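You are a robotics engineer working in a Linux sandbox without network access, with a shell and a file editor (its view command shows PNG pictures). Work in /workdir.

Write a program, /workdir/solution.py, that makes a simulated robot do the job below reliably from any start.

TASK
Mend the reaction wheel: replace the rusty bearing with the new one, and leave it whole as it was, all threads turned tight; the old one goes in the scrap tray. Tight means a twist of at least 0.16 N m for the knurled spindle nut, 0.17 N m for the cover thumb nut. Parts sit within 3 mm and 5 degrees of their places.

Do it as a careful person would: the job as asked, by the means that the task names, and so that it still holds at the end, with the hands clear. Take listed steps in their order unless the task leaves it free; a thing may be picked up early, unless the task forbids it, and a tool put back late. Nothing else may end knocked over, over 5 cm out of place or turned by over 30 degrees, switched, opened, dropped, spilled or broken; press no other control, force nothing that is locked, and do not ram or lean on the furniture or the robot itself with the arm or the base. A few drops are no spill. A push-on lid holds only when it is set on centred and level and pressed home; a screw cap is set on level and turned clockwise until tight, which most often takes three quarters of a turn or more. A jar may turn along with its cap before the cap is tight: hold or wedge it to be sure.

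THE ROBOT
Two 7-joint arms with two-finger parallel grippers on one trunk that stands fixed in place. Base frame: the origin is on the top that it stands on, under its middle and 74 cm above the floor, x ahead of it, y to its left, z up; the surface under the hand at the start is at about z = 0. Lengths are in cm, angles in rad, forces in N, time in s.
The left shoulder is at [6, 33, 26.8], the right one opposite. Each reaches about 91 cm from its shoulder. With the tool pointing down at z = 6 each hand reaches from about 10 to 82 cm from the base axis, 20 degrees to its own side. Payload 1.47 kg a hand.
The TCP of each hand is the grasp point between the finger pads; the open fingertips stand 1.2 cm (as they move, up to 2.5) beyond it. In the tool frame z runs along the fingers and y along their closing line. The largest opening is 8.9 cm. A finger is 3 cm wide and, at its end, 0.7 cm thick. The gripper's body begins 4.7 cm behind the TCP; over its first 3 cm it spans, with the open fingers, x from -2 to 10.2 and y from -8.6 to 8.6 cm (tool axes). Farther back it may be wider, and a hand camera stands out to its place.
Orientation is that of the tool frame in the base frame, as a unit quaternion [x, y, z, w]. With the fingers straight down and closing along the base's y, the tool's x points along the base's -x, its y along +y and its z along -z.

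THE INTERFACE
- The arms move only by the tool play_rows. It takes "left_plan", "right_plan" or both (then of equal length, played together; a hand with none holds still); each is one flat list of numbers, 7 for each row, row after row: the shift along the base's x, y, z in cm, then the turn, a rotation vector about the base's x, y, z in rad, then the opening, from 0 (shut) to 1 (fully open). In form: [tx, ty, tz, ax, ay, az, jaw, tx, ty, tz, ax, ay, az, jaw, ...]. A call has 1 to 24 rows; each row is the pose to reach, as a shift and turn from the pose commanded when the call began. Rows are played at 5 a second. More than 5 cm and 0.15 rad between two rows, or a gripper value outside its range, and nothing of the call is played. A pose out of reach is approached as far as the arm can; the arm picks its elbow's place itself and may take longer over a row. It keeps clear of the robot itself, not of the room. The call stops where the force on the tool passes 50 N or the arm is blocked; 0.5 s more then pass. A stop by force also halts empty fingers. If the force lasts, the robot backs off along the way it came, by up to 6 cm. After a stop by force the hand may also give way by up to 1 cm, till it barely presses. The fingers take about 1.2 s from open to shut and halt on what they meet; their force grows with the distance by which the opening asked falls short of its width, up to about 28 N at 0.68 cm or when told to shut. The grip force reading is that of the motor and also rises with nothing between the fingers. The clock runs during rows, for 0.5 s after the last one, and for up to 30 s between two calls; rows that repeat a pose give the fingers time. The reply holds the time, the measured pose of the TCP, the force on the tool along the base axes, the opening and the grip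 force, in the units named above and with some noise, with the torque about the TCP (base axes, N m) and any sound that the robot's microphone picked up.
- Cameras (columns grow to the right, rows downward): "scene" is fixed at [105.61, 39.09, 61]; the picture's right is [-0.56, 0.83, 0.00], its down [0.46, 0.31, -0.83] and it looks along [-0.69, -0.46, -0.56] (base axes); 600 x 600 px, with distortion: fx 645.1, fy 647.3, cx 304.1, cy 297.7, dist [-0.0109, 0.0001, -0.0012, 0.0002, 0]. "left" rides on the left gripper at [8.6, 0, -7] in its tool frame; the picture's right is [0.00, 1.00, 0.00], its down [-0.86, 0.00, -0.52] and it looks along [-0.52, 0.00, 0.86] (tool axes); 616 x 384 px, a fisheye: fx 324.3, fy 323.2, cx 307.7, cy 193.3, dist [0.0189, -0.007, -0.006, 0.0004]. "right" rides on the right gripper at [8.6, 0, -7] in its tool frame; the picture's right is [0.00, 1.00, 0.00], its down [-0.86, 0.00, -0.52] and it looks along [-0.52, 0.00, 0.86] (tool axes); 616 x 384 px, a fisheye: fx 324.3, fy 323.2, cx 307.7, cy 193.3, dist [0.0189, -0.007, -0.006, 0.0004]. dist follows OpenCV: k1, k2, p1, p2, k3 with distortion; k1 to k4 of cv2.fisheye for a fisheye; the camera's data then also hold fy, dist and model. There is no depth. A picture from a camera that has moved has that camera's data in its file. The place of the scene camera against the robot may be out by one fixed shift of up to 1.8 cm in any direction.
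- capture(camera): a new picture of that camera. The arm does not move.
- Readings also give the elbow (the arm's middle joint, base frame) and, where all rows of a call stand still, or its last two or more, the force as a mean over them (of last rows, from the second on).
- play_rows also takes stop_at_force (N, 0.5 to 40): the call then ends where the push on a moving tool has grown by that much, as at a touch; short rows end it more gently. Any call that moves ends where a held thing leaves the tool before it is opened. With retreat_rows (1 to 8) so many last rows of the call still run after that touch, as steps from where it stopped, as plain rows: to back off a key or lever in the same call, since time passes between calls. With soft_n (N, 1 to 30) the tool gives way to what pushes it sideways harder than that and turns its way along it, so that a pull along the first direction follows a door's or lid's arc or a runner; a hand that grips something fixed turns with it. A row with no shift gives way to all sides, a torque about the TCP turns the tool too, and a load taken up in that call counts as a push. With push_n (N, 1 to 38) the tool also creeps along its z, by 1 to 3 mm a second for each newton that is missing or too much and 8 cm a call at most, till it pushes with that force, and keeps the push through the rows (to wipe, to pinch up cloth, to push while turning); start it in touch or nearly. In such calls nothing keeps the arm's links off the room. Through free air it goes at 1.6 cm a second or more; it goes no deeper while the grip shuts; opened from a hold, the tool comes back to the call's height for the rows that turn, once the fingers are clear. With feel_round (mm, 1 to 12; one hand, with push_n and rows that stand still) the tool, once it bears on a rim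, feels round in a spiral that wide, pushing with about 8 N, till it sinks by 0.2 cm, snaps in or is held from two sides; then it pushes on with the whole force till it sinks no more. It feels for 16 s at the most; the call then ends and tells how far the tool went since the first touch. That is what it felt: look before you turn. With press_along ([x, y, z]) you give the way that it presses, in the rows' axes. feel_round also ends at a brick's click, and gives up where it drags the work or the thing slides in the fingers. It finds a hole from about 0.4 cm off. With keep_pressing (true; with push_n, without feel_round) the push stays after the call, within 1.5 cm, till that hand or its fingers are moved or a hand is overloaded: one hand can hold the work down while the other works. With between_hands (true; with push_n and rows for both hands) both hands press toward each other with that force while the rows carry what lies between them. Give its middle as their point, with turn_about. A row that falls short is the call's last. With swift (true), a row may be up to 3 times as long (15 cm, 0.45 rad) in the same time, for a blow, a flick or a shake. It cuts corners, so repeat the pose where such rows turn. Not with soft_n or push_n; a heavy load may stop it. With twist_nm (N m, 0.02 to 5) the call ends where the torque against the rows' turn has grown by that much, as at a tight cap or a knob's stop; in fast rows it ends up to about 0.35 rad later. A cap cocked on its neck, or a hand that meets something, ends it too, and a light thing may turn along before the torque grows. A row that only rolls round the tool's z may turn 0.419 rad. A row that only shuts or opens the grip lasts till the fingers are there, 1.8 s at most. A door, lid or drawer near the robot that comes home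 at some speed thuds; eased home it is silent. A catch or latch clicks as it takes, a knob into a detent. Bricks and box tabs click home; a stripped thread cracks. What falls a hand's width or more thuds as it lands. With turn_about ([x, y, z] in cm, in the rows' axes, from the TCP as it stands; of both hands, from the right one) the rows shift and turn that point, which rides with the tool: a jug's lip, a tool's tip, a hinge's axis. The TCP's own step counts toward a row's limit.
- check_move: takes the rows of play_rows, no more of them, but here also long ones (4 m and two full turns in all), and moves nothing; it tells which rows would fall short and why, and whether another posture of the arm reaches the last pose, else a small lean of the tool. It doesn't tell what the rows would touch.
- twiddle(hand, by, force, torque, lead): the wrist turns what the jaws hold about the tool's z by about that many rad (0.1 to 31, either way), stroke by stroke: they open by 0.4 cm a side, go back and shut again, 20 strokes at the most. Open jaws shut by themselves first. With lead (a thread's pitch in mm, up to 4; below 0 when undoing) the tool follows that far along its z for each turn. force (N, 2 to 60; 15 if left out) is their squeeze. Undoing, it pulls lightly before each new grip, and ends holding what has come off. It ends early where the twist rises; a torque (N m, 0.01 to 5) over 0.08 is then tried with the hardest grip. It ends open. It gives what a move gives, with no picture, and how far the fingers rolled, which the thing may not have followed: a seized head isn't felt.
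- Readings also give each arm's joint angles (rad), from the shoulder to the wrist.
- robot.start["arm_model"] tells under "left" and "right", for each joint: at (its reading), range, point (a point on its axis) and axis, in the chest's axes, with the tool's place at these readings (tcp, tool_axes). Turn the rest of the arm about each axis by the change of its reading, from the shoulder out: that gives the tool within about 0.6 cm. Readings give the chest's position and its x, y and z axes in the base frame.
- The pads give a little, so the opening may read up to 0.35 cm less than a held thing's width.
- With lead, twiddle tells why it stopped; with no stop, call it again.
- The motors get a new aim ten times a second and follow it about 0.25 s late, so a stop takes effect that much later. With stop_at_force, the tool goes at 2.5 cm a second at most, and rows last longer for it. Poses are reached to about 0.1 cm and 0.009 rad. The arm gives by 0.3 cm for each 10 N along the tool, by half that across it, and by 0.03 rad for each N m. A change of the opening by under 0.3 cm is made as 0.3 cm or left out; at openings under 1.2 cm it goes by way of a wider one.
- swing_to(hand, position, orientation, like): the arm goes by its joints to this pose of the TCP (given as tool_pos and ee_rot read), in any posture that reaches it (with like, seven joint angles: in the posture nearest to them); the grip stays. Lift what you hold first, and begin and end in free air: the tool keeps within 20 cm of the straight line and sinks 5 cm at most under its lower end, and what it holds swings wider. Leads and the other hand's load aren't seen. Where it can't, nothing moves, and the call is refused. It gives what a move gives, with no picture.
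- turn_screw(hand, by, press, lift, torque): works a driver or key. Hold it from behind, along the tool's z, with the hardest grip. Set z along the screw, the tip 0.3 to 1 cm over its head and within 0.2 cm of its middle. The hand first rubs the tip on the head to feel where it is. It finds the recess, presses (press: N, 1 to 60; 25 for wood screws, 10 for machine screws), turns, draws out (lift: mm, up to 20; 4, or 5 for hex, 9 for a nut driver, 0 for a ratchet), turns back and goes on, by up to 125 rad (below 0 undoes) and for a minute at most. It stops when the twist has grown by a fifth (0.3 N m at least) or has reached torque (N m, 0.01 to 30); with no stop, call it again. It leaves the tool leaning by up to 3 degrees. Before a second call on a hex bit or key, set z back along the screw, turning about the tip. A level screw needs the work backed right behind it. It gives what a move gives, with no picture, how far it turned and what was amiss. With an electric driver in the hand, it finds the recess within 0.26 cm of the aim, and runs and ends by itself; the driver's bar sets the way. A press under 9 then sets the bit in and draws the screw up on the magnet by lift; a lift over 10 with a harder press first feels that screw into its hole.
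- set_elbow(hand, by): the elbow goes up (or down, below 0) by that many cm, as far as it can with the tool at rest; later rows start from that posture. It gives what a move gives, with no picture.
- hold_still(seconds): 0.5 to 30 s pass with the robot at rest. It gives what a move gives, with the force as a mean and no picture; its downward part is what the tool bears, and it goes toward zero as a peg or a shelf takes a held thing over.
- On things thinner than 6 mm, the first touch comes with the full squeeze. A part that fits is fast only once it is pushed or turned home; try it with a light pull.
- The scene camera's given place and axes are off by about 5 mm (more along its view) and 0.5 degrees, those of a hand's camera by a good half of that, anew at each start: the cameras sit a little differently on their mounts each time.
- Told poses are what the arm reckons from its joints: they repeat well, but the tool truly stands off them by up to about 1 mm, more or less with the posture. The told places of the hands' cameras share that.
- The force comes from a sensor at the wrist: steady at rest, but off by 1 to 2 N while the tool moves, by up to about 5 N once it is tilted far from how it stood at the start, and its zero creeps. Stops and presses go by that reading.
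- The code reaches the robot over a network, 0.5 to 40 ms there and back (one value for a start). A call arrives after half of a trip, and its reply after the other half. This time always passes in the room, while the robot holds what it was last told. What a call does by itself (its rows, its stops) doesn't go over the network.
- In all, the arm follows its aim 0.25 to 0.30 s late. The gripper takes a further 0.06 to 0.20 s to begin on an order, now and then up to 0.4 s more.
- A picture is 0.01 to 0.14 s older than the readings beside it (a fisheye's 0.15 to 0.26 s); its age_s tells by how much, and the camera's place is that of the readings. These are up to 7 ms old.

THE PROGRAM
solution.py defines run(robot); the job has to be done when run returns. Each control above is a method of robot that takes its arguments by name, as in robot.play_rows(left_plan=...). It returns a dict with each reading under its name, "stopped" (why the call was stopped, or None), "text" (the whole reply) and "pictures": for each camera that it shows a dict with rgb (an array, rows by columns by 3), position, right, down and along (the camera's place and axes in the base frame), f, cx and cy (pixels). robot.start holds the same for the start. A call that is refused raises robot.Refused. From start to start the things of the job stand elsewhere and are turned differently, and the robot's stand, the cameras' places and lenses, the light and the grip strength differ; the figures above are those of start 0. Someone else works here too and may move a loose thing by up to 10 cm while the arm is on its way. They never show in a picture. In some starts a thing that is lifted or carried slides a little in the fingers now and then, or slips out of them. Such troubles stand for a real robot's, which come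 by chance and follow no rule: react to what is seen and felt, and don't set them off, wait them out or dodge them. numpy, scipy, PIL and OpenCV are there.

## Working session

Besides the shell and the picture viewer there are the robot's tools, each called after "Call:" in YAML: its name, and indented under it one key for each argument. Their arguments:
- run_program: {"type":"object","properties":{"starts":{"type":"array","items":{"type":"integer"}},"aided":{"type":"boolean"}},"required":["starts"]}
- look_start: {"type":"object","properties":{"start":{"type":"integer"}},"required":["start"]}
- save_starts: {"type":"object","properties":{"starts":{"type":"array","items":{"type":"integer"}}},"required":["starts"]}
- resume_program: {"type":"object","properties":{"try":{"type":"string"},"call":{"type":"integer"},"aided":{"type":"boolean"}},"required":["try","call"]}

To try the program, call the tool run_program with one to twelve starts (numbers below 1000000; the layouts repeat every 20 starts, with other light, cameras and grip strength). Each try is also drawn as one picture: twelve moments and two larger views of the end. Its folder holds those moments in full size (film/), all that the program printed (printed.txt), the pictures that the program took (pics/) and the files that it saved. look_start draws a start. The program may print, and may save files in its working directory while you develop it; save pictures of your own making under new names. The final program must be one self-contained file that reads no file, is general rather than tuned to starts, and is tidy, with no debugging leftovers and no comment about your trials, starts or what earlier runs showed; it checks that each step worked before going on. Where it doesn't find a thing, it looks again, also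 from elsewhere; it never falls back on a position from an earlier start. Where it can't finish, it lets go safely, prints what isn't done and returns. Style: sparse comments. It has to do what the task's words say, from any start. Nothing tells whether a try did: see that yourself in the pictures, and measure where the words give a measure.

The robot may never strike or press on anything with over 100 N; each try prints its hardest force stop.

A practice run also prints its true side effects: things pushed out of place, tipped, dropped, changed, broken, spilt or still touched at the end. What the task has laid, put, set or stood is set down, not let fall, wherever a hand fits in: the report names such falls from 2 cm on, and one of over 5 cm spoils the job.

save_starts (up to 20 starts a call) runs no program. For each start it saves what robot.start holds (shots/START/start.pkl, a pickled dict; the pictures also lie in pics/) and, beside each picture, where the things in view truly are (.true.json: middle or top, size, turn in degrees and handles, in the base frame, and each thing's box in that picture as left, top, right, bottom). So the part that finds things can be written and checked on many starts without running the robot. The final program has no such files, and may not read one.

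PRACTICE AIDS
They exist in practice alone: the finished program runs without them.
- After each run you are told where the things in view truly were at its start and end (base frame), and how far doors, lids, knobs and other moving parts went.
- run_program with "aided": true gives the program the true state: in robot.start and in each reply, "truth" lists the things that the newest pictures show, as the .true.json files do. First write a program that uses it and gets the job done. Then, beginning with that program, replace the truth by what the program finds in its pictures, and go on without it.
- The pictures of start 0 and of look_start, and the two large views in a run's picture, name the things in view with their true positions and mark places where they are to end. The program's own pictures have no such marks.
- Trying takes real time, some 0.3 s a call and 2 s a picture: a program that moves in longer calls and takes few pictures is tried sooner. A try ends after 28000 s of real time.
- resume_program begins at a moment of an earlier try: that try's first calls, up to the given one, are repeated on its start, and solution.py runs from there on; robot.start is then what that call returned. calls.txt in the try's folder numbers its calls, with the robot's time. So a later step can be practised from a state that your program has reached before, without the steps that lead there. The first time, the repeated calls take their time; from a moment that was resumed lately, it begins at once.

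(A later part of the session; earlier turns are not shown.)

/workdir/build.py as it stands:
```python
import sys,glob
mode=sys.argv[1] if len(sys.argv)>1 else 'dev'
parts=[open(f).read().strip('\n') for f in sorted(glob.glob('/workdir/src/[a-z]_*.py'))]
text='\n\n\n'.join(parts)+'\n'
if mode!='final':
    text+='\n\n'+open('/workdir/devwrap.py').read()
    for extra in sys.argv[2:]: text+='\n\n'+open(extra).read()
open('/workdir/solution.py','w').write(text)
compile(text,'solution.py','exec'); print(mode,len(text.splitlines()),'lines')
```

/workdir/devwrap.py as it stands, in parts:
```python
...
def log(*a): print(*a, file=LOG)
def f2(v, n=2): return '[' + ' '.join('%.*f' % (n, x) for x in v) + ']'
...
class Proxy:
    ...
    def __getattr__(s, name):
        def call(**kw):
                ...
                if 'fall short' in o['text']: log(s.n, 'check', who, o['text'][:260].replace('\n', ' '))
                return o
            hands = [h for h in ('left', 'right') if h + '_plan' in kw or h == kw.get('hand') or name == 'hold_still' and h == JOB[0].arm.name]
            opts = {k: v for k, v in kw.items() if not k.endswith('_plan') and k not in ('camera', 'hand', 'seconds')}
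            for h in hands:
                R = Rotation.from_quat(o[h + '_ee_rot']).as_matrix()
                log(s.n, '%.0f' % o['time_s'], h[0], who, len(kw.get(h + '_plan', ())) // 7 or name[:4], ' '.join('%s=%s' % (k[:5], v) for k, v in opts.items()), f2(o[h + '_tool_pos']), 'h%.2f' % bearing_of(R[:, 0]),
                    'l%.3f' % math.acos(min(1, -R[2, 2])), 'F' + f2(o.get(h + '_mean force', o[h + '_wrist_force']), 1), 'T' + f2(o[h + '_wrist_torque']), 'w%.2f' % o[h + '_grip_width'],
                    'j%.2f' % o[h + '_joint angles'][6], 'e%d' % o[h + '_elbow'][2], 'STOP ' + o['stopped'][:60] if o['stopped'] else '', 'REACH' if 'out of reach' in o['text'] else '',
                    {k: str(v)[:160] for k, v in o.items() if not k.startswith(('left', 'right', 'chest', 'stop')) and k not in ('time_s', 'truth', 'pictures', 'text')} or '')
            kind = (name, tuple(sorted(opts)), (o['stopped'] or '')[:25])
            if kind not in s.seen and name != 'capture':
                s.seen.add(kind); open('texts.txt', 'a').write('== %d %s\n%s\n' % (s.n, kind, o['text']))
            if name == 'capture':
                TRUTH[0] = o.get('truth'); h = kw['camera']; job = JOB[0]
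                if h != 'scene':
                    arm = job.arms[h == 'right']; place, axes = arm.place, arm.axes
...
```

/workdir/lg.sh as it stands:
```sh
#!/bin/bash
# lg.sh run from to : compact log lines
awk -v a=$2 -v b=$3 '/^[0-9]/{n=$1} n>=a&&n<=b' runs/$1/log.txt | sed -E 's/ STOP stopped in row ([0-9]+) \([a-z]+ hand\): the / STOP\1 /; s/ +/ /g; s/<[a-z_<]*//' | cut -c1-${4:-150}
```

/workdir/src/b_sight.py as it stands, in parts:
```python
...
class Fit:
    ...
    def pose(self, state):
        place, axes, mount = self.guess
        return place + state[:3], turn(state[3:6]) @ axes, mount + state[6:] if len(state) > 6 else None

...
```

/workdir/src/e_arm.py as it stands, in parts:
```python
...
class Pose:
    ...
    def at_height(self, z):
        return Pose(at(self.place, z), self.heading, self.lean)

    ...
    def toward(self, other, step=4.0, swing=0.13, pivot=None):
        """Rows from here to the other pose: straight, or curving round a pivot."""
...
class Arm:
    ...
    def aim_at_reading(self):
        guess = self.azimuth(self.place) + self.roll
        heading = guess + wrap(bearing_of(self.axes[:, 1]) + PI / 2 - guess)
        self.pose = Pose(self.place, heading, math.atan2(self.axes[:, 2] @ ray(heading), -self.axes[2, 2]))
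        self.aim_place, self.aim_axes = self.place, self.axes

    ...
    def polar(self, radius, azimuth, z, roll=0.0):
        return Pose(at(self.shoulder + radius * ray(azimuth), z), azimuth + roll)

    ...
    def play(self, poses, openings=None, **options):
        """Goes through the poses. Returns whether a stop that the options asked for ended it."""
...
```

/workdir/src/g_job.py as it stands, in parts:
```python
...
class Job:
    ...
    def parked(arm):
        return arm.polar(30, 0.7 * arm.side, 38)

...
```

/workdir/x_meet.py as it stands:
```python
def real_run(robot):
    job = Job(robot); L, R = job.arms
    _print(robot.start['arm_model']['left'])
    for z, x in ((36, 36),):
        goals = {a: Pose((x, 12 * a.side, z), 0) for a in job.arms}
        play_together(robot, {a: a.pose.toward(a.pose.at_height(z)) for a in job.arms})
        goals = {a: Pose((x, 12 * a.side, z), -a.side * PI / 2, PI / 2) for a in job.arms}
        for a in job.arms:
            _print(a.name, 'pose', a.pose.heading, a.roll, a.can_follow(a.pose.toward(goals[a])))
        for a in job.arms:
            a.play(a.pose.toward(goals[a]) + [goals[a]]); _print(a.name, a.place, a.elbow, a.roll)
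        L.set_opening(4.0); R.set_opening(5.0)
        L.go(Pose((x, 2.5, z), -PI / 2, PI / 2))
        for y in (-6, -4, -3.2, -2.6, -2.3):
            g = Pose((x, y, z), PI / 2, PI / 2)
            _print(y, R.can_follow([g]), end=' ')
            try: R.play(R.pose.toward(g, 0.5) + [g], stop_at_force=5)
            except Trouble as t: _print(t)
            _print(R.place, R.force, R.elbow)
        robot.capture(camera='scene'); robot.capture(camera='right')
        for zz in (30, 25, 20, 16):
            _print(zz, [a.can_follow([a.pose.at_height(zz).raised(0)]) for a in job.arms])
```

```bash
cd /workdir && grep -n "STEP\|passed its limit\|blocked" runs/037_start307/log.txt | cut -c1-200; ./lg.sh 037_start307 480 610 190 | grep -v "pause hold" | cut -c1-190| head -90
```

```text
39:=== STEP put_aside thumb nut call 55 real 94 cpu 9
132:=== STEP put_aside thumb nut call 151 real 349 cpu 11
177:=== STEP put_aside cover call 199 real 502 cpu 11
218:=== STEP put_aside spindle nut call 248 real 571 cpu 16
295:=== STEP put_aside flywheel call 340 real 742 cpu 25
346:=== STEP scrap rusty bearing call 404 real 828 cpu 30
368:=== STEP put_on new bearing call 432 real 869 cpu 33
480 779 r settle 3 [10.60 -11.16 8.46] h2.85 l0.198 F[-0.1 -0.6 0.9] T[0.11 0.01 0.02] w4.39 j-1.33 e53 
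481 781 r feel_to 7 stop_=7 [10.64 -11.21 5.64] h2.85 l0.198 F[0.1 -0.7 0.9] T[0.11 0.04 0.02] w4.39 j-1.29 e54 
482 782 r close_on 2 [10.63 -11.20 5.65] h2.85 l0.200 F[0.1 -0.5 1.1] T[0.11 0.01 0.02] w3.17 j-1.29 e54 
483 785 r feel_to 13 stop_=14 [10.59 -11.18 10.72] h2.85 l0.198 F[-0.2 -1.3 1.2] T[0.18 0.02 0.04] w3.17 j-1.36 e51 
484 786 r lift 1 [10.59 -11.22 11.93] h2.85 l0.200 F[0.1 -0.7 0.4] T[0.12 0.04 0.02] w3.17 j-1.37 e51 
487 788 r travel 24 [22.07 -1.04 9.21] h2.65 l0.198 F[0.1 -1.0 1.0] T[0.17 0.04 0.02] w0.00 j-1.25 e56 STOP5 held thing left the tool; 
!!! the new bearing slipped out of the fingers
488 789 r set_opening 1 [22.08 -1.05 9.19] h2.65 l0.198 F[-0.1 -0.9 0.9] T[0.16 0.00 0.03] w1.01 j-1.25 e56 
489 792 r feel_to 10 stop_=14 [21.99 -1.06 12.96] h2.65 l0.198 F[-0.3 -0.5 1.2] T[0.10 -0.01 0.02] w1.01 j-1.31 e56 
490 794 r set_opening 1 [22.03 -1.06 13.04] h2.65 l0.198 F[-0.2 -0.6 1.1] T[0.12 -0.04 0.03] w8.89 j-1.31 e56 
492 796 r travel 9 [22.06 -1.03 17.98] h3.00 l0.003 F[-0.2 -0.2 0.8] T[0.07 0.00 0.00] w8.86 j-1.93 e56 
496 799 r travel 8 [22.08 -1.04 17.97] h1.10 l0.002 F[0.2 -0.3 0.9] T[0.05 -0.01 0.01] w8.89 j-0.12 e56 
500 802 r travel 8 [22.05 -1.00 18.02] h-0.80 l0.003 F[-0.1 -0.4 0.7] T[0.05 -0.01 0.00] w8.89 j1.68 e55 
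 fallen new bearing shot 54 n 3 span 16 NONE err [17.77 -51.14 -0.90] yaw -65.0 tilt 90 BAD
 sight new bearing shot 54 span 16 NONE err [17.77 -51.14 -0.90] yaw -65.0 tilt 90 BAD
504 809 r travel 5 [22.08 -1.08 27.99] h-0.80 l0.004 F[-0.2 -0.5 0.8] T[0.07 -0.03 0.00] w8.89 j1.66 e54 
508 812 r travel 8 [22.03 -1.05 27.99] h1.11 l0.004 F[-0.1 -0.4 0.8] T[0.07 -0.04 0.00] w8.89 j-0.11 e55 
512 816 r travel 8 [22.05 -1.08 27.98] h3.01 l0.000 F[-0.1 -0.5 0.8] T[0.09 -0.08 0.00] w8.89 j-1.90 e55 
 sight new bearing shot 57 span 0.4 NONE err [4.45 -60.50 2.10] yaw -65.0 tilt 90 BAD
 fallen new bearing shot 57 n 3 span 28 at [10.14 -4.33 4.19] tilt 59 sup 0.47 err [5.84 -54.43 2.59] yaw -65.0 tilt 90 BAD
516 822 r travel 10 [14.08 -4.37 13.18] h3.13 l0.003 F[0.1 0.1 0.5] T[0.08 -0.03 0.01] w8.89 j-1.87 e55 
520 826 r travel 10 [10.12 -4.35 13.21] h1.77 l0.006 F[-0.2 -0.3 0.9] T[0.04 0.03 0.00] w8.89 j-0.55 e54 
524 830 r travel 14 [10.08 -4.32 13.20] h-0.27 l0.000 F[0.2 0.3 0.9] T[0.05 -0.02 0.00] w8.89 j1.17 e50 
 fallen new bearing shot 60 n 3 span 2.48 NONE err [5.84 -54.43 3.29] yaw -65.0 tilt 90 BAD
 sight new bearing shot 60 span 3 NONE err [5.84 -54.43 3.29] yaw -65.0 tilt 90 BAD
 sight new bearing shot 60 span 28 NONE err [17.77 -51.14 -0.90] yaw -65.0 tilt 90 BAD
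528 837 r travel 10 [8.73 -10.35 29.96] h-0.45 l0.006 F[-0.3 -0.9 0.9] T[0.03 0.01 0.00] w8.89 j1.31 e44 
531 839 r tend_elbow set_ by=25 [8.77 -10.39 29.97] h-0.45 l0.006 F[-0.2 -0.4 0.8] T[0.08 -0.04 0.00] w8.86 j1.75 e49 REACH 
533 841 r travel 8 [8.77 -10.38 29.97] h1.45 l0.004 F[-0.0 -0.5 0.9] T[0.07 -0.06 0.00] w8.89 j0.23 e48 
537 847 r travel 17 [8.75 -10.40 30.00] h-2.94 l0.004 F[-0.5 -0.4 0.6] T[0.04 0.00 0.00] w8.89 j-1.29 e44 
 sight new bearing shot 63 span 0.4 NONE err [4.45 -60.50 2.10] yaw -65.0 tilt 90 BAD
 fallen new bearing shot 63 n 3 span 45 NONE err [4.45 -60.50 -0.90] yaw -65.0 tilt 90 BAD
 sight new bearing shot 63 span 45 NONE err [4.45 -60.50 -0.90] yaw -65.0 tilt 90 BAD
540 854 r tend_elbow set_ by=25 [8.76 -10.39 29.96] h-2.94 l0.004 F[-0.2 -0.5 1.1] T[0.09 -0.04 0.00] w8.86 j-1.70 e48 REACH 
542 856 r travel 10 [40.72 -9.31 30.00] h2.50 l0.006 F[0.4 -0.2 0.8] T[0.12 -0.04 0.01] w8.89 j-1.72 e55 
546 860 r travel 8 [40.62 -9.26 29.97] h0.60 l0.004 F[-0.3 -0.3 1.1] T[0.05 -0.03 0.01] w8.89 j0.11 e56 
550 863 r travel 8 [40.67 -9.31 29.97] h-1.30 l0.003 F[-0.5 -0.3 1.0] T[0.07 -0.07 0.01] w8.86 j1.98 e56 
 sight new bearing shot 66 span 0.4 NONE err [4.45 -60.50 2.10] yaw -65.0 tilt 90 BAD
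 fallen new bearing shot 66 n 3 span 38 at [15.97 -17.01 2.13] tilt 54 sup 0.51 err [11.67 -67.11 0.53] yaw -65.0 tilt 90 BAD
554 871 r travel 14 [17.62 -14.38 11.11] h-0.69 l0.002 F[-0.0 0.1 0.3] T[0.08 -0.02 0.00] w8.86 j1.83 e50 
558 874 r travel 8 [17.64 -14.31 11.12] h1.02 l0.002 F[-0.3 -0.5 0.8] T[0.09 -0.05 0.00] w8.89 j0.38 e48 
562 878 r travel 8 [17.64 -14.31 11.08] h2.72 l0.004 F[-0.3 -0.7 1.1] T[0.04 -0.08 0.00] w8.86 j-1.07 e43 
 fallen new bearing shot 69 n 3 span 2.48 NONE err [11.67 -67.11 1.23] yaw -65.0 tilt 90 BAD
 sight new bearing shot 69 span 3 NONE err [11.67 -67.11 1.23] yaw -65.0 tilt 90 BAD
 sight new bearing shot 69 span 38 NONE err [36.36 -59.39 -0.90] yaw -65.0 tilt 90 BAD
566 886 r travel 18 [47.81 -37.22 30.00] h1.80 l0.003 F[-0.2 -0.6 0.8] T[0.05 -0.07 0.00] w8.89 j-1.13 e42 
569 889 r tend_elbow set_ by=25 [47.79 -37.12 29.90] h1.80 l0.003 F[-0.3 -0.7 0.8] T[0.12 -0.05 0.00] w8.86 j-1.81 e56 REACH 
571 892 r travel 8 [47.81 -37.20 29.98] h-0.10 l0.004 F[-0.2 -0.4 0.8] T[0.04 -0.04 0.00] w8.89 j0.05 e56 
575 895 r travel 8 [47.81 -37.18 29.99] h-2.00 l0.006 F[-0.3 -0.4 0.8] T[0.07 -0.06 0.00] w8.89 j1.92 e56 
 fallen new bearing shot 72 n 3 span 38 NONE err [43.49 -87.29 -0.90] yaw -65.0 tilt 90 BAD
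 sight new bearing shot 72 span 38 NONE err [43.49 -87.29 -0.90] yaw -65.0 tilt 90 BAD
579 903 r travel 10 [32.08 -65.96 29.98] h-2.80 l0.004 F[-0.6 -0.9 0.8] T[0.08 -0.04 0.01] w8.89 j1.99 e56 
583 907 r travel 8 [32.11 -65.88 29.98] h-0.90 l0.002 F[-0.3 -0.4 0.7] T[0.07 -0.07 0.00] w8.86 j0.15 e56 
587 910 r travel 8 [32.09 -65.87 30.00] h1.00 l0.002 F[-0.4 -0.5 0.9] T[0.10 -0.06 0.01] w8.89 j-1.64 e55 
 fallen new bearing shot 75 n 3 span 38 at [7.84 -73.56 1.24] tilt 90 sup 0.47 err [3.54 -123.66 -0.36] yaw -65.0 tilt 90 BAD
591 916 r travel 15 [13.36 -71.80 29.98] h0.37 l0.009 F[-0.2 -0.5 0.7] T[0.09 -0.03 0.02] w8.89 j-1.33 e53 STOP7 force on the tool passed 
593 918 r travel 10 [8.95 -72.97 29.42] h0.60 l0.083 F[-0.5 -0.6 0.4] T[0.11 -0.07 0.00] w8.86 j-1.58 e51 STOP5 force on the tool passed 
595 919 r travel 15 [10.28 -72.30 29.58] h0.39 l0.100 F[0.4 -0.2 0.2] T[0.05 0.03 -0.02] w8.86 j-1.36 e52 STOP5 force on the tool passed 
597 921 r travel 23 [11.15 -71.73 29.84] h0.09 l0.106 F[-1.3 2.4 2.0] T[-0.24 -0.14 -0.11] w8.86 j-1.07 e53 STOP5 force on the tool passed 
599 922 r travel 18 [11.30 -71.62 30.10] h-0.13 l0.096 F[0.4 0.3 0.7] T[0.05 0.01 0.04] w8.86 j-0.90 e54 STOP4 force on the tool passed 
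601 924 r travel 22 [10.73 -71.96 30.16] h-0.48 l0.062 F[-0.5 -0.5 0.6] T[0.09 -0.08 0.01] w8.86 j-0.64 e54 STOP5 force on the tool passed 
603 926 r travel 24 [12.11 -70.94 29.80] h-0.92 l0.111 F[-0.9 -0.2 0.7] T[0.07 -0.12 -0.03] w8.89 j-0.13 e54 STOP7 force on the tool passed 
605 play_rows travel REFUSED row 1 steps farther than a row can; nothing moved
!!! row 1 steps farther than a row can; nothing moved
!!! the new bearing lies so that the hand cannot take it
!!! the new bearing lies so that the hand cannot take it
!!! the new bearing lies so that the hand cannot take it
!!! the new bearing lies so that the hand cannot take it
!!! the new bearing lies so that the hand cannot take it
!!! the new bearing lies so that the hand cannot take it
!!! the new bearing lies so that the hand cannot take it
!!! the new bearing lies so that the hand cannot take it
!!! the new bearing lies so that the hand cannot take it
!!! Stopped: giving up on the new bearing. Not done: fit the new bearing; fit the flywheel; fit the spindle nut; fit the cover; fit the thumb nut; fit the thumb nut; check that the first thu
607 929 r travel><withdraw 11 [29.11 -52.19 37.89] h-0.72 l0.030 F[0.4 0.1 1.0] T[0.04 -0.05 0.01] w8.89 j0.16 e54 
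END calls 607 real 1108 cpu 74
```

```bash
cd /workdir && grep -n "something lies" -B12 runs/037_start306/log.txt | grep -v "pause<" | sed -E 's/ +/ /g' | cut -c1-170 | head -50; grep -n "something lies" -B14 runs/037_start317/log.txt | grep -v "pause<" | sed -E 's/ +/ /g' | cut -c1-170
```

```text
179-239 379 l settle<come_down<pick_up<put_a 2 [33.08 17.04 10.94] h0.79 l0.000 F[0.0 0.4 -0.6] T[-0.06 0.00 0.01] w6.16 j0.82 e52 
180-240 381 l feel_to<come_down<pick_up<put_ 7 stop_=7 [33.11 17.00 8.13] h0.79 l0.002 F[0.4 0.6 -0.4] T[-0.09 0.07 0.01] w6.16 j0.81 e53 
181-241 383 l close_on<pick_up<put_aside 2 [33.09 17.01 8.13] h0.79 l0.002 F[0.4 0.7 -0.2] T[-0.13 0.14 0.03] w5.00 j0.81 e53 
182-242 384 l feel_to<lift<pick_up<put_aside 6 stop_=14 [33.10 17.03 10.38] h0.79 l0.000 F[0.0 0.4 -0.2] T[-0.08 0.04 0.00] w5.00 j0.81 e52 
183-243 385 l lift<pick_up<put_aside 1 [33.08 17.04 11.51] h0.79 l0.002 F[0.5 0.4 -1.8] T[-0.07 0.10 0.01] w5.00 j0.81 e52 
184-246 389 l travel<put_aside 16 [33.08 42.04 6.49] h0.32 l0.002 F[0.1 0.8 -1.6] T[-0.09 0.02 0.01] w5.00 j-0.24 e55 
186- held cover offset [0.02 0.00 2.93] err [-0.01 -0.05 2.31] yaw -162.0 tilt 3 BAD
187- check_load False shot 34 [0.02 0.00 2.93] lean 0.000 err [-0.01 -0.05 2.31] yaw -162.0 tilt 3 BAD
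188-249 391 l lay_down<put_aside 1 [33.07 42.04 6.49] h0.32 l0.002 F[-0.0 0.5 -1.5] T[-0.06 -0.02 0.01] w5.00 j-0.24 e55 
189-250 393 l feel_to<lay_down<put_aside 7 stop_=5 [33.15 42.07 5.22] h0.32 l0.004 F[0.8 0.6 -1.1] T[-0.05 0.13 0.01] w5.00 j-0.23 e56 STOP stopped in row 6 (left hand): 
190-251 394 l lay_down<put_aside 2 [33.12 42.04 7.93] h0.32 l0.003 F[0.7 0.5 -1.4] T[-0.07 0.11 0.00] w5.00 j-0.27 e55 
191:!!! something lies where the cover was to go
192-252 397 l feel_to<back_off 13 stop_=14 [33.06 42.02 13.02] h0.33 l0.004 F[1.0 0.5 -1.9] T[-0.08 0.16 0.00] w5.00 j-0.28 e53 
193-255 400 l travel<put_aside 11 [49.05 49.55 6.48] h0.36 l0.004 F[0.4 0.8 -1.9] T[-0.10 0.00 0.00] w5.00 j0.19 e53 
195- held cover offset [0.02 0.00 2.93] err [-0.04 -0.04 2.30] yaw -160.0 tilt 0 BAD
196- check_load False shot 35 [0.02 0.00 2.93] lean 0.000 err [-0.04 -0.04 2.30] yaw -160.0 tilt 0 BAD
197-258 402 l lay_down<put_aside 1 [49.05 49.55 6.48] h0.36 l0.004 F[0.2 0.8 -1.9] T[-0.11 0.07 0.01] w5.00 j0.19 e53 
198-259 404 l feel_to<lay_down<put_aside 7 stop_=5 [49.12 49.59 5.23] h0.36 l0.004 F[-0.3 0.8 0.3] T[-0.11 -0.02 -0.01] w5.00 j0.23 e53 STOP stopped in row 5 (left hand):
199-260 404 l lay_down<put_aside 2 [49.05 49.48 7.93] h0.37 l0.002 F[0.4 0.5 -1.9] T[-0.08 0.06 0.01] w5.00 j0.18 e54 
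200:!!! something lies where the cover was to go
201-261 408 l feel_to<back_off 13 stop_=14 [49.10 49.54 12.98] h0.37 l0.002 F[0.9 0.2 -1.9] T[-0.04 0.14 0.00] w5.00 j0.10 e55 
202-264 410 l travel<put_aside 10 [36.56 56.03 6.51] h0.64 l0.003 F[0.2 0.7 -1.6] T[-0.19 0.09 0.01] w4.97 j0.02 e56 
204- held cover offset [0.02 0.00 2.93] err [-0.02 -0.05 2.33] yaw -144.0 tilt 0 BAD
205- check_load False shot 36 [0.02 0.00 2.93] lean 0.000 err [-0.02 -0.05 2.33] yaw -144.0 tilt 0 BAD
206-267 412 l lay_down<put_aside 1 [36.57 56.03 6.51] h0.64 l0.003 F[0.4 0.8 -1.6] T[-0.15 0.03 0.01] w4.97 j0.02 e56 
207-268 414 l feel_to<lay_down<put_aside 7 stop_=5 [36.63 56.04 5.24] h0.64 l0.003 F[0.3 1.4 1.5] T[-0.07 0.02 0.04] w4.97 j0.07 e55 STOP stopped in row 6 (left hand): th
208-269 415 l lay_down<put_aside 2 [36.58 55.97 7.93] h0.64 l0.004 F[0.5 0.6 -1.4] T[-0.10 0.08 0.00] w4.97 j-0.01 e56 
209:!!! something lies where the cover was to go
210-270 418 l feel_to<back_off 13 stop_=14 [36.61 56.00 12.98] h0.64 l0.003 F[0.3 0.4 -1.9] T[-0.07 0.05 0.00] w4.97 j-0.11 e56 
211-273 422 l travel<put_aside 15 [62.58 37.04 6.49] h0.07 l0.003 F[0.8 0.3 -1.6] T[-0.06 0.08 0.00] w4.97 j0.34 e47 
213- held cover offset [0.02 0.00 2.93] err [0.01 -0.06 2.32] yaw -176.0 tilt 0 BAD
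214- check_load False shot 37 [0.02 0.00 2.93] lean 0.000 err [0.01 -0.06 2.32] yaw -176.0 tilt 0 BAD
215-276 424 l lay_down<put_aside 1 [62.58 37.04 6.50] h0.07 l0.003 F[0.7 0.4 -1.5] T[-0.04 0.11 0.01] w4.97 j0.34 e47 
216-277 426 l feel_to<lay_down<put_aside 7 stop_=5 [62.67 37.01 5.27] h0.07 l0.003 F[0.0 0.9 0.6] T[-0.12 0.10 -0.01] w4.97 j0.35 e47 STOP stopped in row 5 (left hand): t
217-278 426 l lay_down<put_aside 2 [62.58 37.02 7.90] h0.07 l0.003 F[0.8 0.5 -2.0] T[-0.08 0.13 0.00] w4.97 j0.33 e48 
218:!!! something lies where the cover was to go
163-208 343 l set_opening<open_hand<pick_up< 1 [29.41 20.74 15.20] h0.78 l0.002 F[0.2 -0.6 0.2] T[0.11 0.00 0.01] w6.16 j0.30 e30 
164-209 344 l settle<come_down<pick_up<put_a 3 [29.40 20.71 10.97] h0.78 l0.002 F[0.1 -0.8 0.2] T[0.11 0.02 0.01] w6.16 j0.31 e28 
165-210 346 l feel_to<come_down<pick_up<put_ 7 stop_=7 [29.43 20.71 8.12] h0.78 l0.000 F[1.0 -0.5 0.0] T[0.08 0.15 0.01] w6.16 j0.33 e30 
166-211 348 l close_on<pick_up<put_aside 2 [29.44 20.68 8.15] h0.78 l0.004 F[1.8 -1.8 0.2] T[0.07 0.15 0.04] w5.01 j0.33 e29 
167-212 350 l feel_to<lift<pick_up<put_aside 6 stop_=14 [29.39 20.66 10.39] h0.79 l0.002 F[1.0 -0.6 -1.5] T[0.09 0.16 0.01] w5.01 j0.33 e30 
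168-213 351 l lift<pick_up<put_aside 1 [29.39 20.70 11.62] h0.78 l0.002 F[0.9 -0.7 -1.7] T[0.11 0.14 0.01] w5.01 j0.33 e30 
169-215 353 l tend_elbow<travel<put_aside set_ by=25 [29.36 20.70 11.55] h0.78 l0.000 F[0.5 -0.6 -1.0] T[0.09 0.08 0.02] w5.01 j0.90 e52 REACH 
170-217 357 l travel<put_aside 16 [30.91 45.68 6.53] h0.47 l0.002 F[0.6 -0.4 -1.1] T[0.10 0.07 0.02] w5.01 j-0.22 e55 
172- held cover offset [-0.02 -0.00 2.99] err [-0.11 -0.02 0.29] yaw -149.0 tilt 0
173- check_load True shot 28 [-0.02 -0.00 3.27] lean 0.000 err [-0.11 -0.02 0.01] yaw -149.0 tilt 0
174-220 359 l lay_down<put_aside 1 [30.91 45.68 6.53] h0.47 l0.002 F[0.7 -0.9 -1.0] T[0.15 0.11 0.02] w5.01 j-0.22 e55 
175-221 360 l feel_to<lay_down<put_aside 6 stop_=5 [30.96 45.73 4.58] h0.47 l0.002 F[0.9 -0.3 -1.4] T[0.05 0.14 0.02] w4.96 j-0.21 e56 STOP stopped in row 6 (left hand): 
176-222 361 l lay_down<put_aside 2 [30.92 45.66 8.38] h0.47 l0.002 F[0.6 -0.7 -1.5] T[0.09 0.09 0.01] w4.96 j-0.25 e55 
177:!!! something lies where the cover was to go
```

```bash
cd /workdir && for x in "302 met something" "303 missed" "304 missed" "313 met something" "313 missed" "317 sticks"; do set -- $x; r=$1; shift; echo "== $r"; grep "!!!.*$*" -B10 runs/037_start$r/log.txt | grep -v "pause<\| check " | sed -E 's/ +/ /g; s/<[a-z_<]*//; s/T\[[^]]*\]//' | cut -c1-150; done
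```

```text
== 302
 sight thumb nut shot 37 span 13 at [35.05 0.59 -0.00] yaw 0.0 sup 0.40 n 55 err [0.75 -0.31 -0.50] yaw -144.0 tilt 149 BAD
230 359 r set_opening 1 [33.36 0.65 9.34] h-0.03 l0.006 F[0.2 0.0 0.3]  w4.60 j0.82 e55 
231 360 r settle 3 [34.17 0.55 5.21] h-0.03 l0.004 F[-0.2 -0.3 0.5]  w4.60 j0.67 e53 
232 361 r settle 2 [34.20 0.66 5.20] h-0.03 l0.004 F[-0.1 -0.3 0.4]  w4.60 j0.67 e53 
233 362 r settle 2 [34.21 0.66 5.20] h-0.03 l0.006 F[-0.2 -0.2 0.1]  w4.60 j0.65 e53 
234 363 r settle 2 [34.06 0.61 5.29] h-0.03 l0.006 F[-0.1 -0.1 0.2]  w4.60 j0.66 e53 
235 364 r settle 2 [34.14 0.55 5.18] h-0.03 l0.004 F[-0.1 0.0 0.5]  w4.60 j0.67 e53 
236 365 r settle 2 [34.20 0.65 5.28] h-0.03 l0.004 F[-0.3 -0.3 0.4]  w4.60 j0.67 e53 
237 367 r feel_to 7 stop_=7 [34.21 0.72 3.13] h-0.03 l0.006 F[-0.3 -0.3 1.7]  w4.60 j0.63 e53 STOP stopped in row 7 (right hand): the force on the too
238 369 r feel_to 6 stop_=20 [34.15 0.61 6.13] h-0.03 l0.004 F[0.4 0.0 0.4]  w4.60 j0.70 e54 
!!! the fingers met something at the thumb nut
== 303
483 759 r set_opening 1 [30.96 -6.14 9.64] h0.82 l0.003 F[-0.2 -0.5 0.4]  w7.00 j-0.52 e52 
 sight spindle nut shot 58 span 1.5 at [30.98 -6.15 0.00] yaw -0.0 sup 0.64 n 63 err [0.08 -0.05 -0.05] yaw -158.0 tilt 0
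486 761 r set_opening 1 [30.96 -6.14 9.64] h0.82 l0.003 F[-0.2 -0.5 0.4]  w5.02 j-0.52 e52 
487 762 r settle 3 [30.92 -6.12 5.50] h0.82 l0.003 F[0.0 -0.6 0.4]  w5.02 j-0.53 e53 
488 763 r settle 2 [31.04 -6.19 5.40] h0.82 l0.006 F[-0.1 -0.6 0.6]  w5.02 j-0.52 e53 
489 764 r settle 2 [30.99 -6.11 5.40] h0.82 l0.004 F[-0.2 -0.7 0.5]  w5.02 j-0.53 e53 
490 766 r feel_to 7 stop_=7 [30.99 -6.21 2.61] h0.82 l0.004 F[0.0 -0.6 0.3]  w5.02 j-0.58 e52 
491 768 r close_on 2 [30.98 -6.22 2.58] h0.82 l0.004 F[-0.1 -0.5 0.6]  w0.00 j-0.58 e52 
492 770 r set_opening 1 [30.98 -6.22 2.58] h0.82 l0.004 F[-0.1 -0.5 0.6]  w3.40 j-0.58 e52 
!!! the fingers missed the spindle nut
== 304
 sight flywheel shot 44 span 1.5 at [24.80 28.37 -0.00] yaw 0.0 sup 0.73 n 146 err [0.00 0.07 -0.05] yaw -107.0 tilt 0
332 540 l set_opening 1 [24.74 28.42 11.24] h-0.25 l0.003 F[0.4 -1.7 -0.6]  w5.76 j0.19 e46 
333 542 l settle 3 [24.79 28.33 7.08] h-0.25 l0.004 F[0.5 -1.5 -0.5]  w5.76 j0.34 e48 
334 542 l settle 2 [24.76 28.41 7.09] h-0.24 l0.006 F[0.5 -1.4 -0.5]  w5.76 j0.35 e49 
335 543 l settle 2 [24.77 28.32 6.96] h-0.25 l0.002 F[0.4 -1.6 -0.6]  w5.76 j0.34 e49 
336 544 l settle 2 [24.85 28.45 7.07] h-0.24 l0.002 F[0.3 -1.7 -0.5]  w5.76 j0.34 e48 
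337 545 l settle 2 [24.76 28.33 7.04] h-0.24 l0.002 F[0.4 -1.8 -0.9]  w5.76 j0.35 e48 
338 547 l feel_to 7 stop_=7 [24.82 28.39 4.25] h-0.24 l0.002 F[0.3 -1.6 -0.4]  w5.76 j0.50 e50 
339 549 l close_on 2 [24.82 28.38 4.24] h-0.24 l0.000 F[0.5 -1.7 -0.6]  w0.00 j0.50 e50 
340 551 l set_opening 1 [24.82 28.38 4.24] h-0.24 l0.000 F[0.5 -1.7 -0.6]  w4.24 j0.50 e50 
!!! the fingers missed the flywheel
== 313
395 618 l travel 8 [21.40 11.29 12.92] h0.75 l0.003 F[-0.6 0.8 -0.0]  w8.85 j1.71 e54 
 fallen rusty bearing shot 51 n 3 span 2.48 at [21.33 11.45 3.45] tilt 0 sup 0.64 err [0.03 -0.05 0.05] yaw 84.0 tilt 180
400 627 l travel 24 [21.58 11.74 12.98] h-2.15 l0.201 F[-0.7 0.5 -0.2]  w8.89 j-0.93 e48 
401 628 l travel 3 [21.59 11.74 12.54] h-2.15 l0.201 F[-0.7 0.5 -0.3]  w8.85 j-0.93 e48 
402 629 l set_opening 1 [21.58 11.74 12.53] h-2.15 l0.201 F[-0.6 0.5 -0.2]  w4.37 j-0.93 e48 
403 630 l settle 3 [21.57 11.79 8.31] h-2.15 l0.201 F[-0.8 0.8 -0.1]  w4.37 j-0.96 e51 
404 632 l feel_to 7 stop_=7 [21.62 11.76 7.13] h-2.15 l0.201 F[-1.3 2.2 0.7]  w4.37 j-0.97 e52 STOP stopped in row 5 (left hand): the force on the too
405 634 l feel_to 6 stop_=20 [21.52 11.78 10.17] h-2.15 l0.201 F[-0.9 0.5 -0.4]  w4.37 j-0.96 e50 
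!!! the fingers met something at the rusty bearing
== 313
648 943 l set_opening 1 [25.85 -3.40 12.62] h-1.07 l0.696 F[-0.7 0.4 -0.8]  w4.02 j-0.46 e56 
649 945 l settle 3 [25.81 -3.39 8.34] h-1.06 l0.697 F[-0.7 0.8 -0.7]  w4.02 j0.37 e54 
650 946 l settle 2 [25.90 -3.38 8.45] h-1.07 l0.703 F[-0.6 0.5 -0.8]  w4.02 j0.36 e55 
651 946 l settle 2 [25.94 -3.48 8.45] h-1.07 l0.703 F[-0.6 0.5 -0.9]  w4.02 j0.36 e54 
652 948 l settle 2 [25.83 -3.49 8.47] h-1.08 l0.695 F[-0.5 0.6 -0.7]  w4.02 j0.35 e55 
653 948 l settle 2 [25.82 -3.37 8.42] h-1.07 l0.702 F[-0.6 0.5 -0.7]  w4.02 j0.35 e55 
654 949 l settle 2 [25.90 -3.47 8.42] h-1.07 l0.702 F[-0.4 0.9 -0.9]  w4.02 j0.36 e54 
655 951 l feel_to 7 stop_=7 [25.84 -3.40 5.63] h-1.07 l0.702 F[-0.7 0.4 -0.9]  w4.02 j0.49 e52 
656 953 l close_on 2 [25.84 -3.39 5.62] h-1.07 l0.702 F[-0.6 0.4 -0.9]  w0.00 j0.49 e52 
657 954 l set_opening 1 [25.84 -3.39 5.62] h-1.07 l0.702 F[-0.6 0.4 -0.9]  w3.39 j0.49 e52 
!!! the fingers missed the spindle nut
== 317
944 1354 l give_way 1 [34.20 25.51 9.66] h-0.25 l0.004 F[-1.4 0.0 -0.2]  w2.41 j-0.02 e55 
945 1356 l feel_to 2 stop_=14 [34.19 25.51 9.66] h-0.25 l0.004 F[-0.7 -0.5 -1.1]  w2.41 j-0.02 e55 STOP stopped in row 2 (left hand): the force on the
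947 1357 l give_way 1 [34.19 25.51 9.66] h-0.25 l0.004 F[-0.6 0.0 -1.3]  w2.41 j-0.02 e55 
948 1358 l feel_to 2 stop_=14 [34.19 25.51 9.67] h-0.25 l0.004 F[-0.7 -0.4 -1.1]  w2.41 j-0.02 e55 STOP stopped in row 2 (left hand): the force on the
950 1360 l give_way 1 [34.19 25.51 9.67] h-0.25 l0.004 F[-0.5 -0.2 -1.0]  w2.41 j-0.02 e55 
951 1361 l feel_to 2 stop_=14 [34.17 25.51 9.71] h-0.25 l0.004 F[-1.7 -0.1 0.0]  w2.41 j-0.02 e55 STOP stopped in row 2 (left hand): the force on the 
953 1363 l give_way 1 [34.17 25.51 9.71] h-0.25 l0.004 F[-1.8 -0.3 0.1]  w2.41 j-0.02 e55 
!!! the thumb nut sticks
```

```bash
cd /workdir && cat > x_lean.py <<'EOF'
def real_run(robot):
    job = Job(robot); arm = job.arms[0]; other = job.arms[1]
    last = {}
    real_read = Arm.read
    def read(self, reply):
        real_read(self, reply); last[self.name] = reply[self.name + '_joint angles']
    Arm.read = read
    home = list(robot.start['left_joint angles']); home[6] = 0
    log('ranges', [j['range'] for j in robot.start['arm_model']['left']['joints']] if 'joints' in robot.start['arm_model']['left'] else robot.start['arm_model']['left'])
    other.play(other.pose.toward(job.parked(other), pivot=other.shoulder))
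    def go(p): arm.play(arm.pose.toward(p, 4, 0.13, arm.shoulder) + [p])
    def show(tag): log('XX', tag, 'J', f2(last['left']), 'elbow', f2(arm.elbow, 0))
    for radius in (36, 48, 60):
        for roll in (0, 0.6, 0.9, 1.2, 1.5, 1.8, -0.9, -1.2, -1.5):
            try:
                go(arm.polar(radius, 0.25, 14, roll))
                p = arm.polar(radius, 0.25, 7, roll); p.lean = 0.9
                try: go(p)
                except OutOfReach: log('XX short')
                show('r%d roll %.1f lean' % (radius, roll))
                go(arm.polar(radius, 0.25, 14, roll)); show('            back')
                if abs(arm.roll - roll) > 0.9:
                    go(arm.pose.at_height(34))
                    goal = arm.polar(radius, 0.25, 36)
                    o = robot.swing_to(hand='left', position=list(map(float, goal.place)), orientation=list(map(float, Rotation.from_matrix(goal.axes).as_quat())), like=home)
                    arm.read(o); arm.aim_at_reading(); show('            swung'); log('XX', o['text'][:200].replace('\n', ' '))
            except (Trouble, robot.Refused) as e:
                log('XX trouble', e)
EOF
python3 build.py dev x_lean.py
```

```text
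dev 2211 lines
```

Call:
run_program:
  starts: [300]
  aided: true

```text
start 300: the program ran to its end; ended at 184 s after 84 calls; force stops 0; side effects: none; picture: runs/038_start300/film.png
truly, at the start (base frame, cm): new bearing middle [66.8, 2.5, 0.7], turned -43.0 degrees; domed wheel cover middle [55.5, 3.7, 6.9], turned -180.0 degrees; cover thumb nut middle [62.3, 3.7, 6.6], turned -180.0 degrees; cover thumb nut middle [48.7, 3.7, 6.6], turned -180.0 degrees; scrap top [29.2, -13.7, 0.4], turned -144.0 degrees; leaflet middle [65.1, -21.0, 13.3], turned -167.0 degrees; scrap tray middle [29.2, -13.7, 1.3], turned -144.0 degrees
truly, at the end (base frame, cm): new bearing middle [66.8, 2.5, 0.7], turned -43.0 degrees; domed wheel cover middle [55.5, 3.7, 6.9], turned -180.0 degrees; cover thumb nut middle [62.3, 3.7, 6.6], turned -180.0 degrees; cover thumb nut middle [48.7, 3.7, 6.6], turned -180.0 degrees; scrap top [29.2, -13.7, 0.4], turned -144.0 degrees; wiring chart middle [55.5, -53.6, 13.3], turned 0.0 degrees
```

```bash
cd /workdir && grep "^XX\|^ranges\|Error\|Trace" runs/038_start300/log.txt | cut -c1-260; grep "survey tray" runs/037_start307/log.txt
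```

```text
ranges {'at': [1.06657, -0.46635, -0.4002, 2.07188, -0.1761, 1.50447, -2.42374], 'range': [[-3.05433, 3.05433], [-2.02458, 2.05949], [-3.05433, 3.05433], [-0.05236, 3.15905], [-3.05433, 3.05433], [-1.65806, 3.10669], [-3.05433, 3.05433]], 'point': [[6.0, 33.0,
XX r36 roll 0.0 lean J [-0.71 0.49 0.46 3.07 0.10 -1.29 -0.22] elbow [21 43 50]
XX             back J [0.33 -0.29 -0.57 2.57 -0.21 0.83 0.16] elbow [3 37 56]
XX r36 roll 0.6 lean J [-0.15 -0.10 0.17 2.85 -1.95 0.68 2.69] elbow [8 32 56]
XX             back J [0.14 -0.26 -0.38 2.56 -0.13 0.82 0.71] elbow [4 35 56]
XX r36 roll 0.9 lean J [-0.04 -0.01 0.17 2.75 -1.52 0.85 2.63] elbow [11 32 56]
XX             back J [0.09 -0.26 -0.34 2.57 -0.12 0.81 0.99] elbow [3 35 56]
XX r36 roll 1.2 lean J [0.03 0.12 0.17 2.59 -1.20 1.02 2.63] elbow [14 32 55]
XX             back J [0.00 -0.25 -0.25 2.57 -0.09 0.82 1.26] elbow [4 34 57]
XX r36 roll 1.5 lean J [0.05 0.23 0.14 2.42 -0.95 1.17 2.65] elbow [18 32 54]
XX             back J [-0.08 -0.24 -0.17 2.57 -0.06 0.81 1.54] elbow [4 34 56]
XX r36 roll 1.8 lean J [0.04 0.34 0.12 2.24 -0.75 1.31 2.71] elbow [21 32 53]
XX             back J [-0.14 -0.24 -0.10 2.57 -0.03 0.81 1.82] elbow [4 33 57]
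XX r36 roll -0.9 lean J [0.86 -0.85 -1.64 2.88 0.46 0.12 -1.95] elbow [-5 53 46]
XX             back J [0.15 -0.26 -0.40 2.57 -0.13 0.82 -0.80] elbow [3 35 56]
XX r36 roll -1.2 lean J [0.50 0.31 -1.22 2.58 1.35 1.25 -2.70] elbow [18 32 54]
XX             back J [0.19 -0.27 -0.44 2.57 -0.16 0.82 -1.08] elbow [3 36 56]
XX r36 roll -1.5 lean J [0.18 0.36 -0.90 2.40 1.11 1.36 -2.76] elbow [20 35 53]
XX             back J [0.27 -0.28 -0.52 2.56 -0.19 0.83 -1.35] elbow [3 37 56]
XX r48 roll 0.0 lean J [-0.44 0.46 0.21 2.73 0.07 -0.94 -0.12] elbow [22 39 51]
XX             back J [0.11 0.15 -0.37 2.14 0.07 0.86 -0.05] elbow [15 34 55]
XX r48 roll 0.6 lean J [0.49 0.25 -0.59 2.45 -1.94 0.51 2.63] elbow [17 30 54]
XX             back J [0.16 0.15 -0.42 2.14 0.08 0.86 0.54] elbow [15 34 55]
XX r48 roll 0.9 lean J [0.64 0.34 -0.65 2.38 -1.43 0.63 2.47] elbow [19 27 53]
XX             back J [0.19 0.15 -0.46 2.14 0.09 0.86 0.83] elbow [16 34 55]
XX r48 roll 1.2 lean J [0.69 0.45 -0.65 2.25 -1.00 0.78 2.36] elbow [21 25 51]
XX             back J [0.21 0.16 -0.47 2.14 0.10 0.86 1.13] elbow [16 33 55]
XX r48 roll 1.5 lean J [0.64 0.57 -0.59 2.05 -0.68 0.99 2.32] elbow [23 24 49]
XX             back J [0.21 0.16 -0.48 2.13 0.09 0.87 1.43] elbow [16 33 55]
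XX r48 roll 1.8 lean J [0.56 0.70 -0.57 1.82 -0.43 1.22 2.32] elbow [26 23 46]
XX             back J [0.24 0.16 -0.51 2.13 0.10 0.87 1.72] elbow [16 33 55]
XX r48 roll -0.9 lean J [-0.35 0.28 -0.17 2.38 1.57 0.84 -2.50] elbow [18 38 54]
XX             back J [-0.01 0.15 -0.25 2.14 0.04 0.86 -0.93] elbow [15 34 55]
XX r48 roll -1.2 lean J [-0.46 0.38 -0.13 2.22 1.24 1.03 -2.48] elbow [20 40 52]
XX             back J [-0.04 0.14 -0.22 2.14 0.04 0.86 -1.23] elbow [15 34 55]
XX r48 roll -1.5 lean J [-0.46 0.49 -0.15 2.02 1.01 1.23 -2.51] elbow [22 42 50]
XX             back J [-0.01 0.15 -0.25 2.13 0.04 0.87 -1.53] elbow [15 34 55]
XX r60 roll 0.0 lean J [-0.68 0.67 0.55 2.30 0.33 -0.71 -0.52] elbow [25 45 47]
XX             back J [0.21 0.59 -0.58 1.58 0.35 1.07 -0.21] elbow [26 32 49]
XX r60 roll 0.6 lean J [0.87 0.96 -0.97 2.22 0.38 -0.19 0.79] elbow [26 16 41]
XX             back J [0.25 0.60 -0.63 1.59 0.39 1.07 0.36] elbow [26 31 49]
XX r60 roll 0.9 lean J [0.98 1.10 -1.12 2.08 0.20 0.21 1.26] elbow [25 13 38]
XX             back J [0.28 0.62 -0.67 1.58 0.42 1.09 0.64] elbow [26 31 48]
XX r60 roll 1.2 lean J [0.92 1.13 -1.11 1.86 0.08 0.60 1.55] elbow [26 14 37]
XX             back J [0.30 0.63 -0.71 1.58 0.45 1.10 0.92] elbow [27 30 48]
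XX r60 roll 1.5 lean J [0.77 1.16 -1.04 1.56 0.06 0.99 1.75] elbow [29 17 36]
XX             back J [0.33 0.65 -0.75 1.57 0.48 1.11 1.21] elbow [27 30 48]
XX r60 roll 1.8 lean J [0.55 1.25 -0.98 1.16 0.10 1.40 1.91] elbow [33 22 33]
XX             back J [0.36 0.67 -0.80 1.57 0.52 1.13 1.49] elbow [27 29 48]
XX r60 roll -0.9 lean J [-0.56 0.55 0.13 1.96 1.40 0.72 -2.28] elbow [23 43 49]
XX             back J [-0.01 0.54 -0.30 1.59 0.17 1.04 -1.01] elbow [25 35 49]
XX r60 roll -1.2 lean J [-0.64 0.66 0.15 1.78 1.08 0.95 -2.24] elbow [24 45 47]
XX             back J [-0.08 0.53 -0.21 1.59 0.13 1.03 -1.28] elbow [25 36 50]
XX r60 roll -1.5 lean J [-0.63 0.81 0.13 1.50 0.84 1.23 -2.24] elbow [26 47 43]
XX             back J [-0.11 0.52 -0.18 1.59 0.10 1.03 -1.56] elbow [25 36 50]
   survey tray [11.55 13.2   0.  ] new [ 20.05 -13.2    0.  ] leaflet (array([-9.12, -4.51,  0.  ]), np.float64(3.021592653589793)) merits [np.float64(3.2), np.float64(5.49)]
```

```bash
cd /workdir && ls runs/037_start307/pics | tail -12 | tr '\n' ' '; python3 - <<'EOF'
from PIL import Image
import glob
f=sorted(glob.glob('/workdir/runs/037_start307/pics/*_right.png'))[-4:]
W=Image.new('RGB',(616*2,384*2))
for i,p in enumerate(f): W.paste(Image.open(p),(616*(i%2),384*(i//2)))
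W.save('/workdir/v/a.png')
EOF
```

```text
623_right.json 623_right.png 628_right.json 628_right.png 632_right.json 632_right.png 637_right.json 637_right.png 641_right.json 641_right.png 645_right.json 645_right.png 
```

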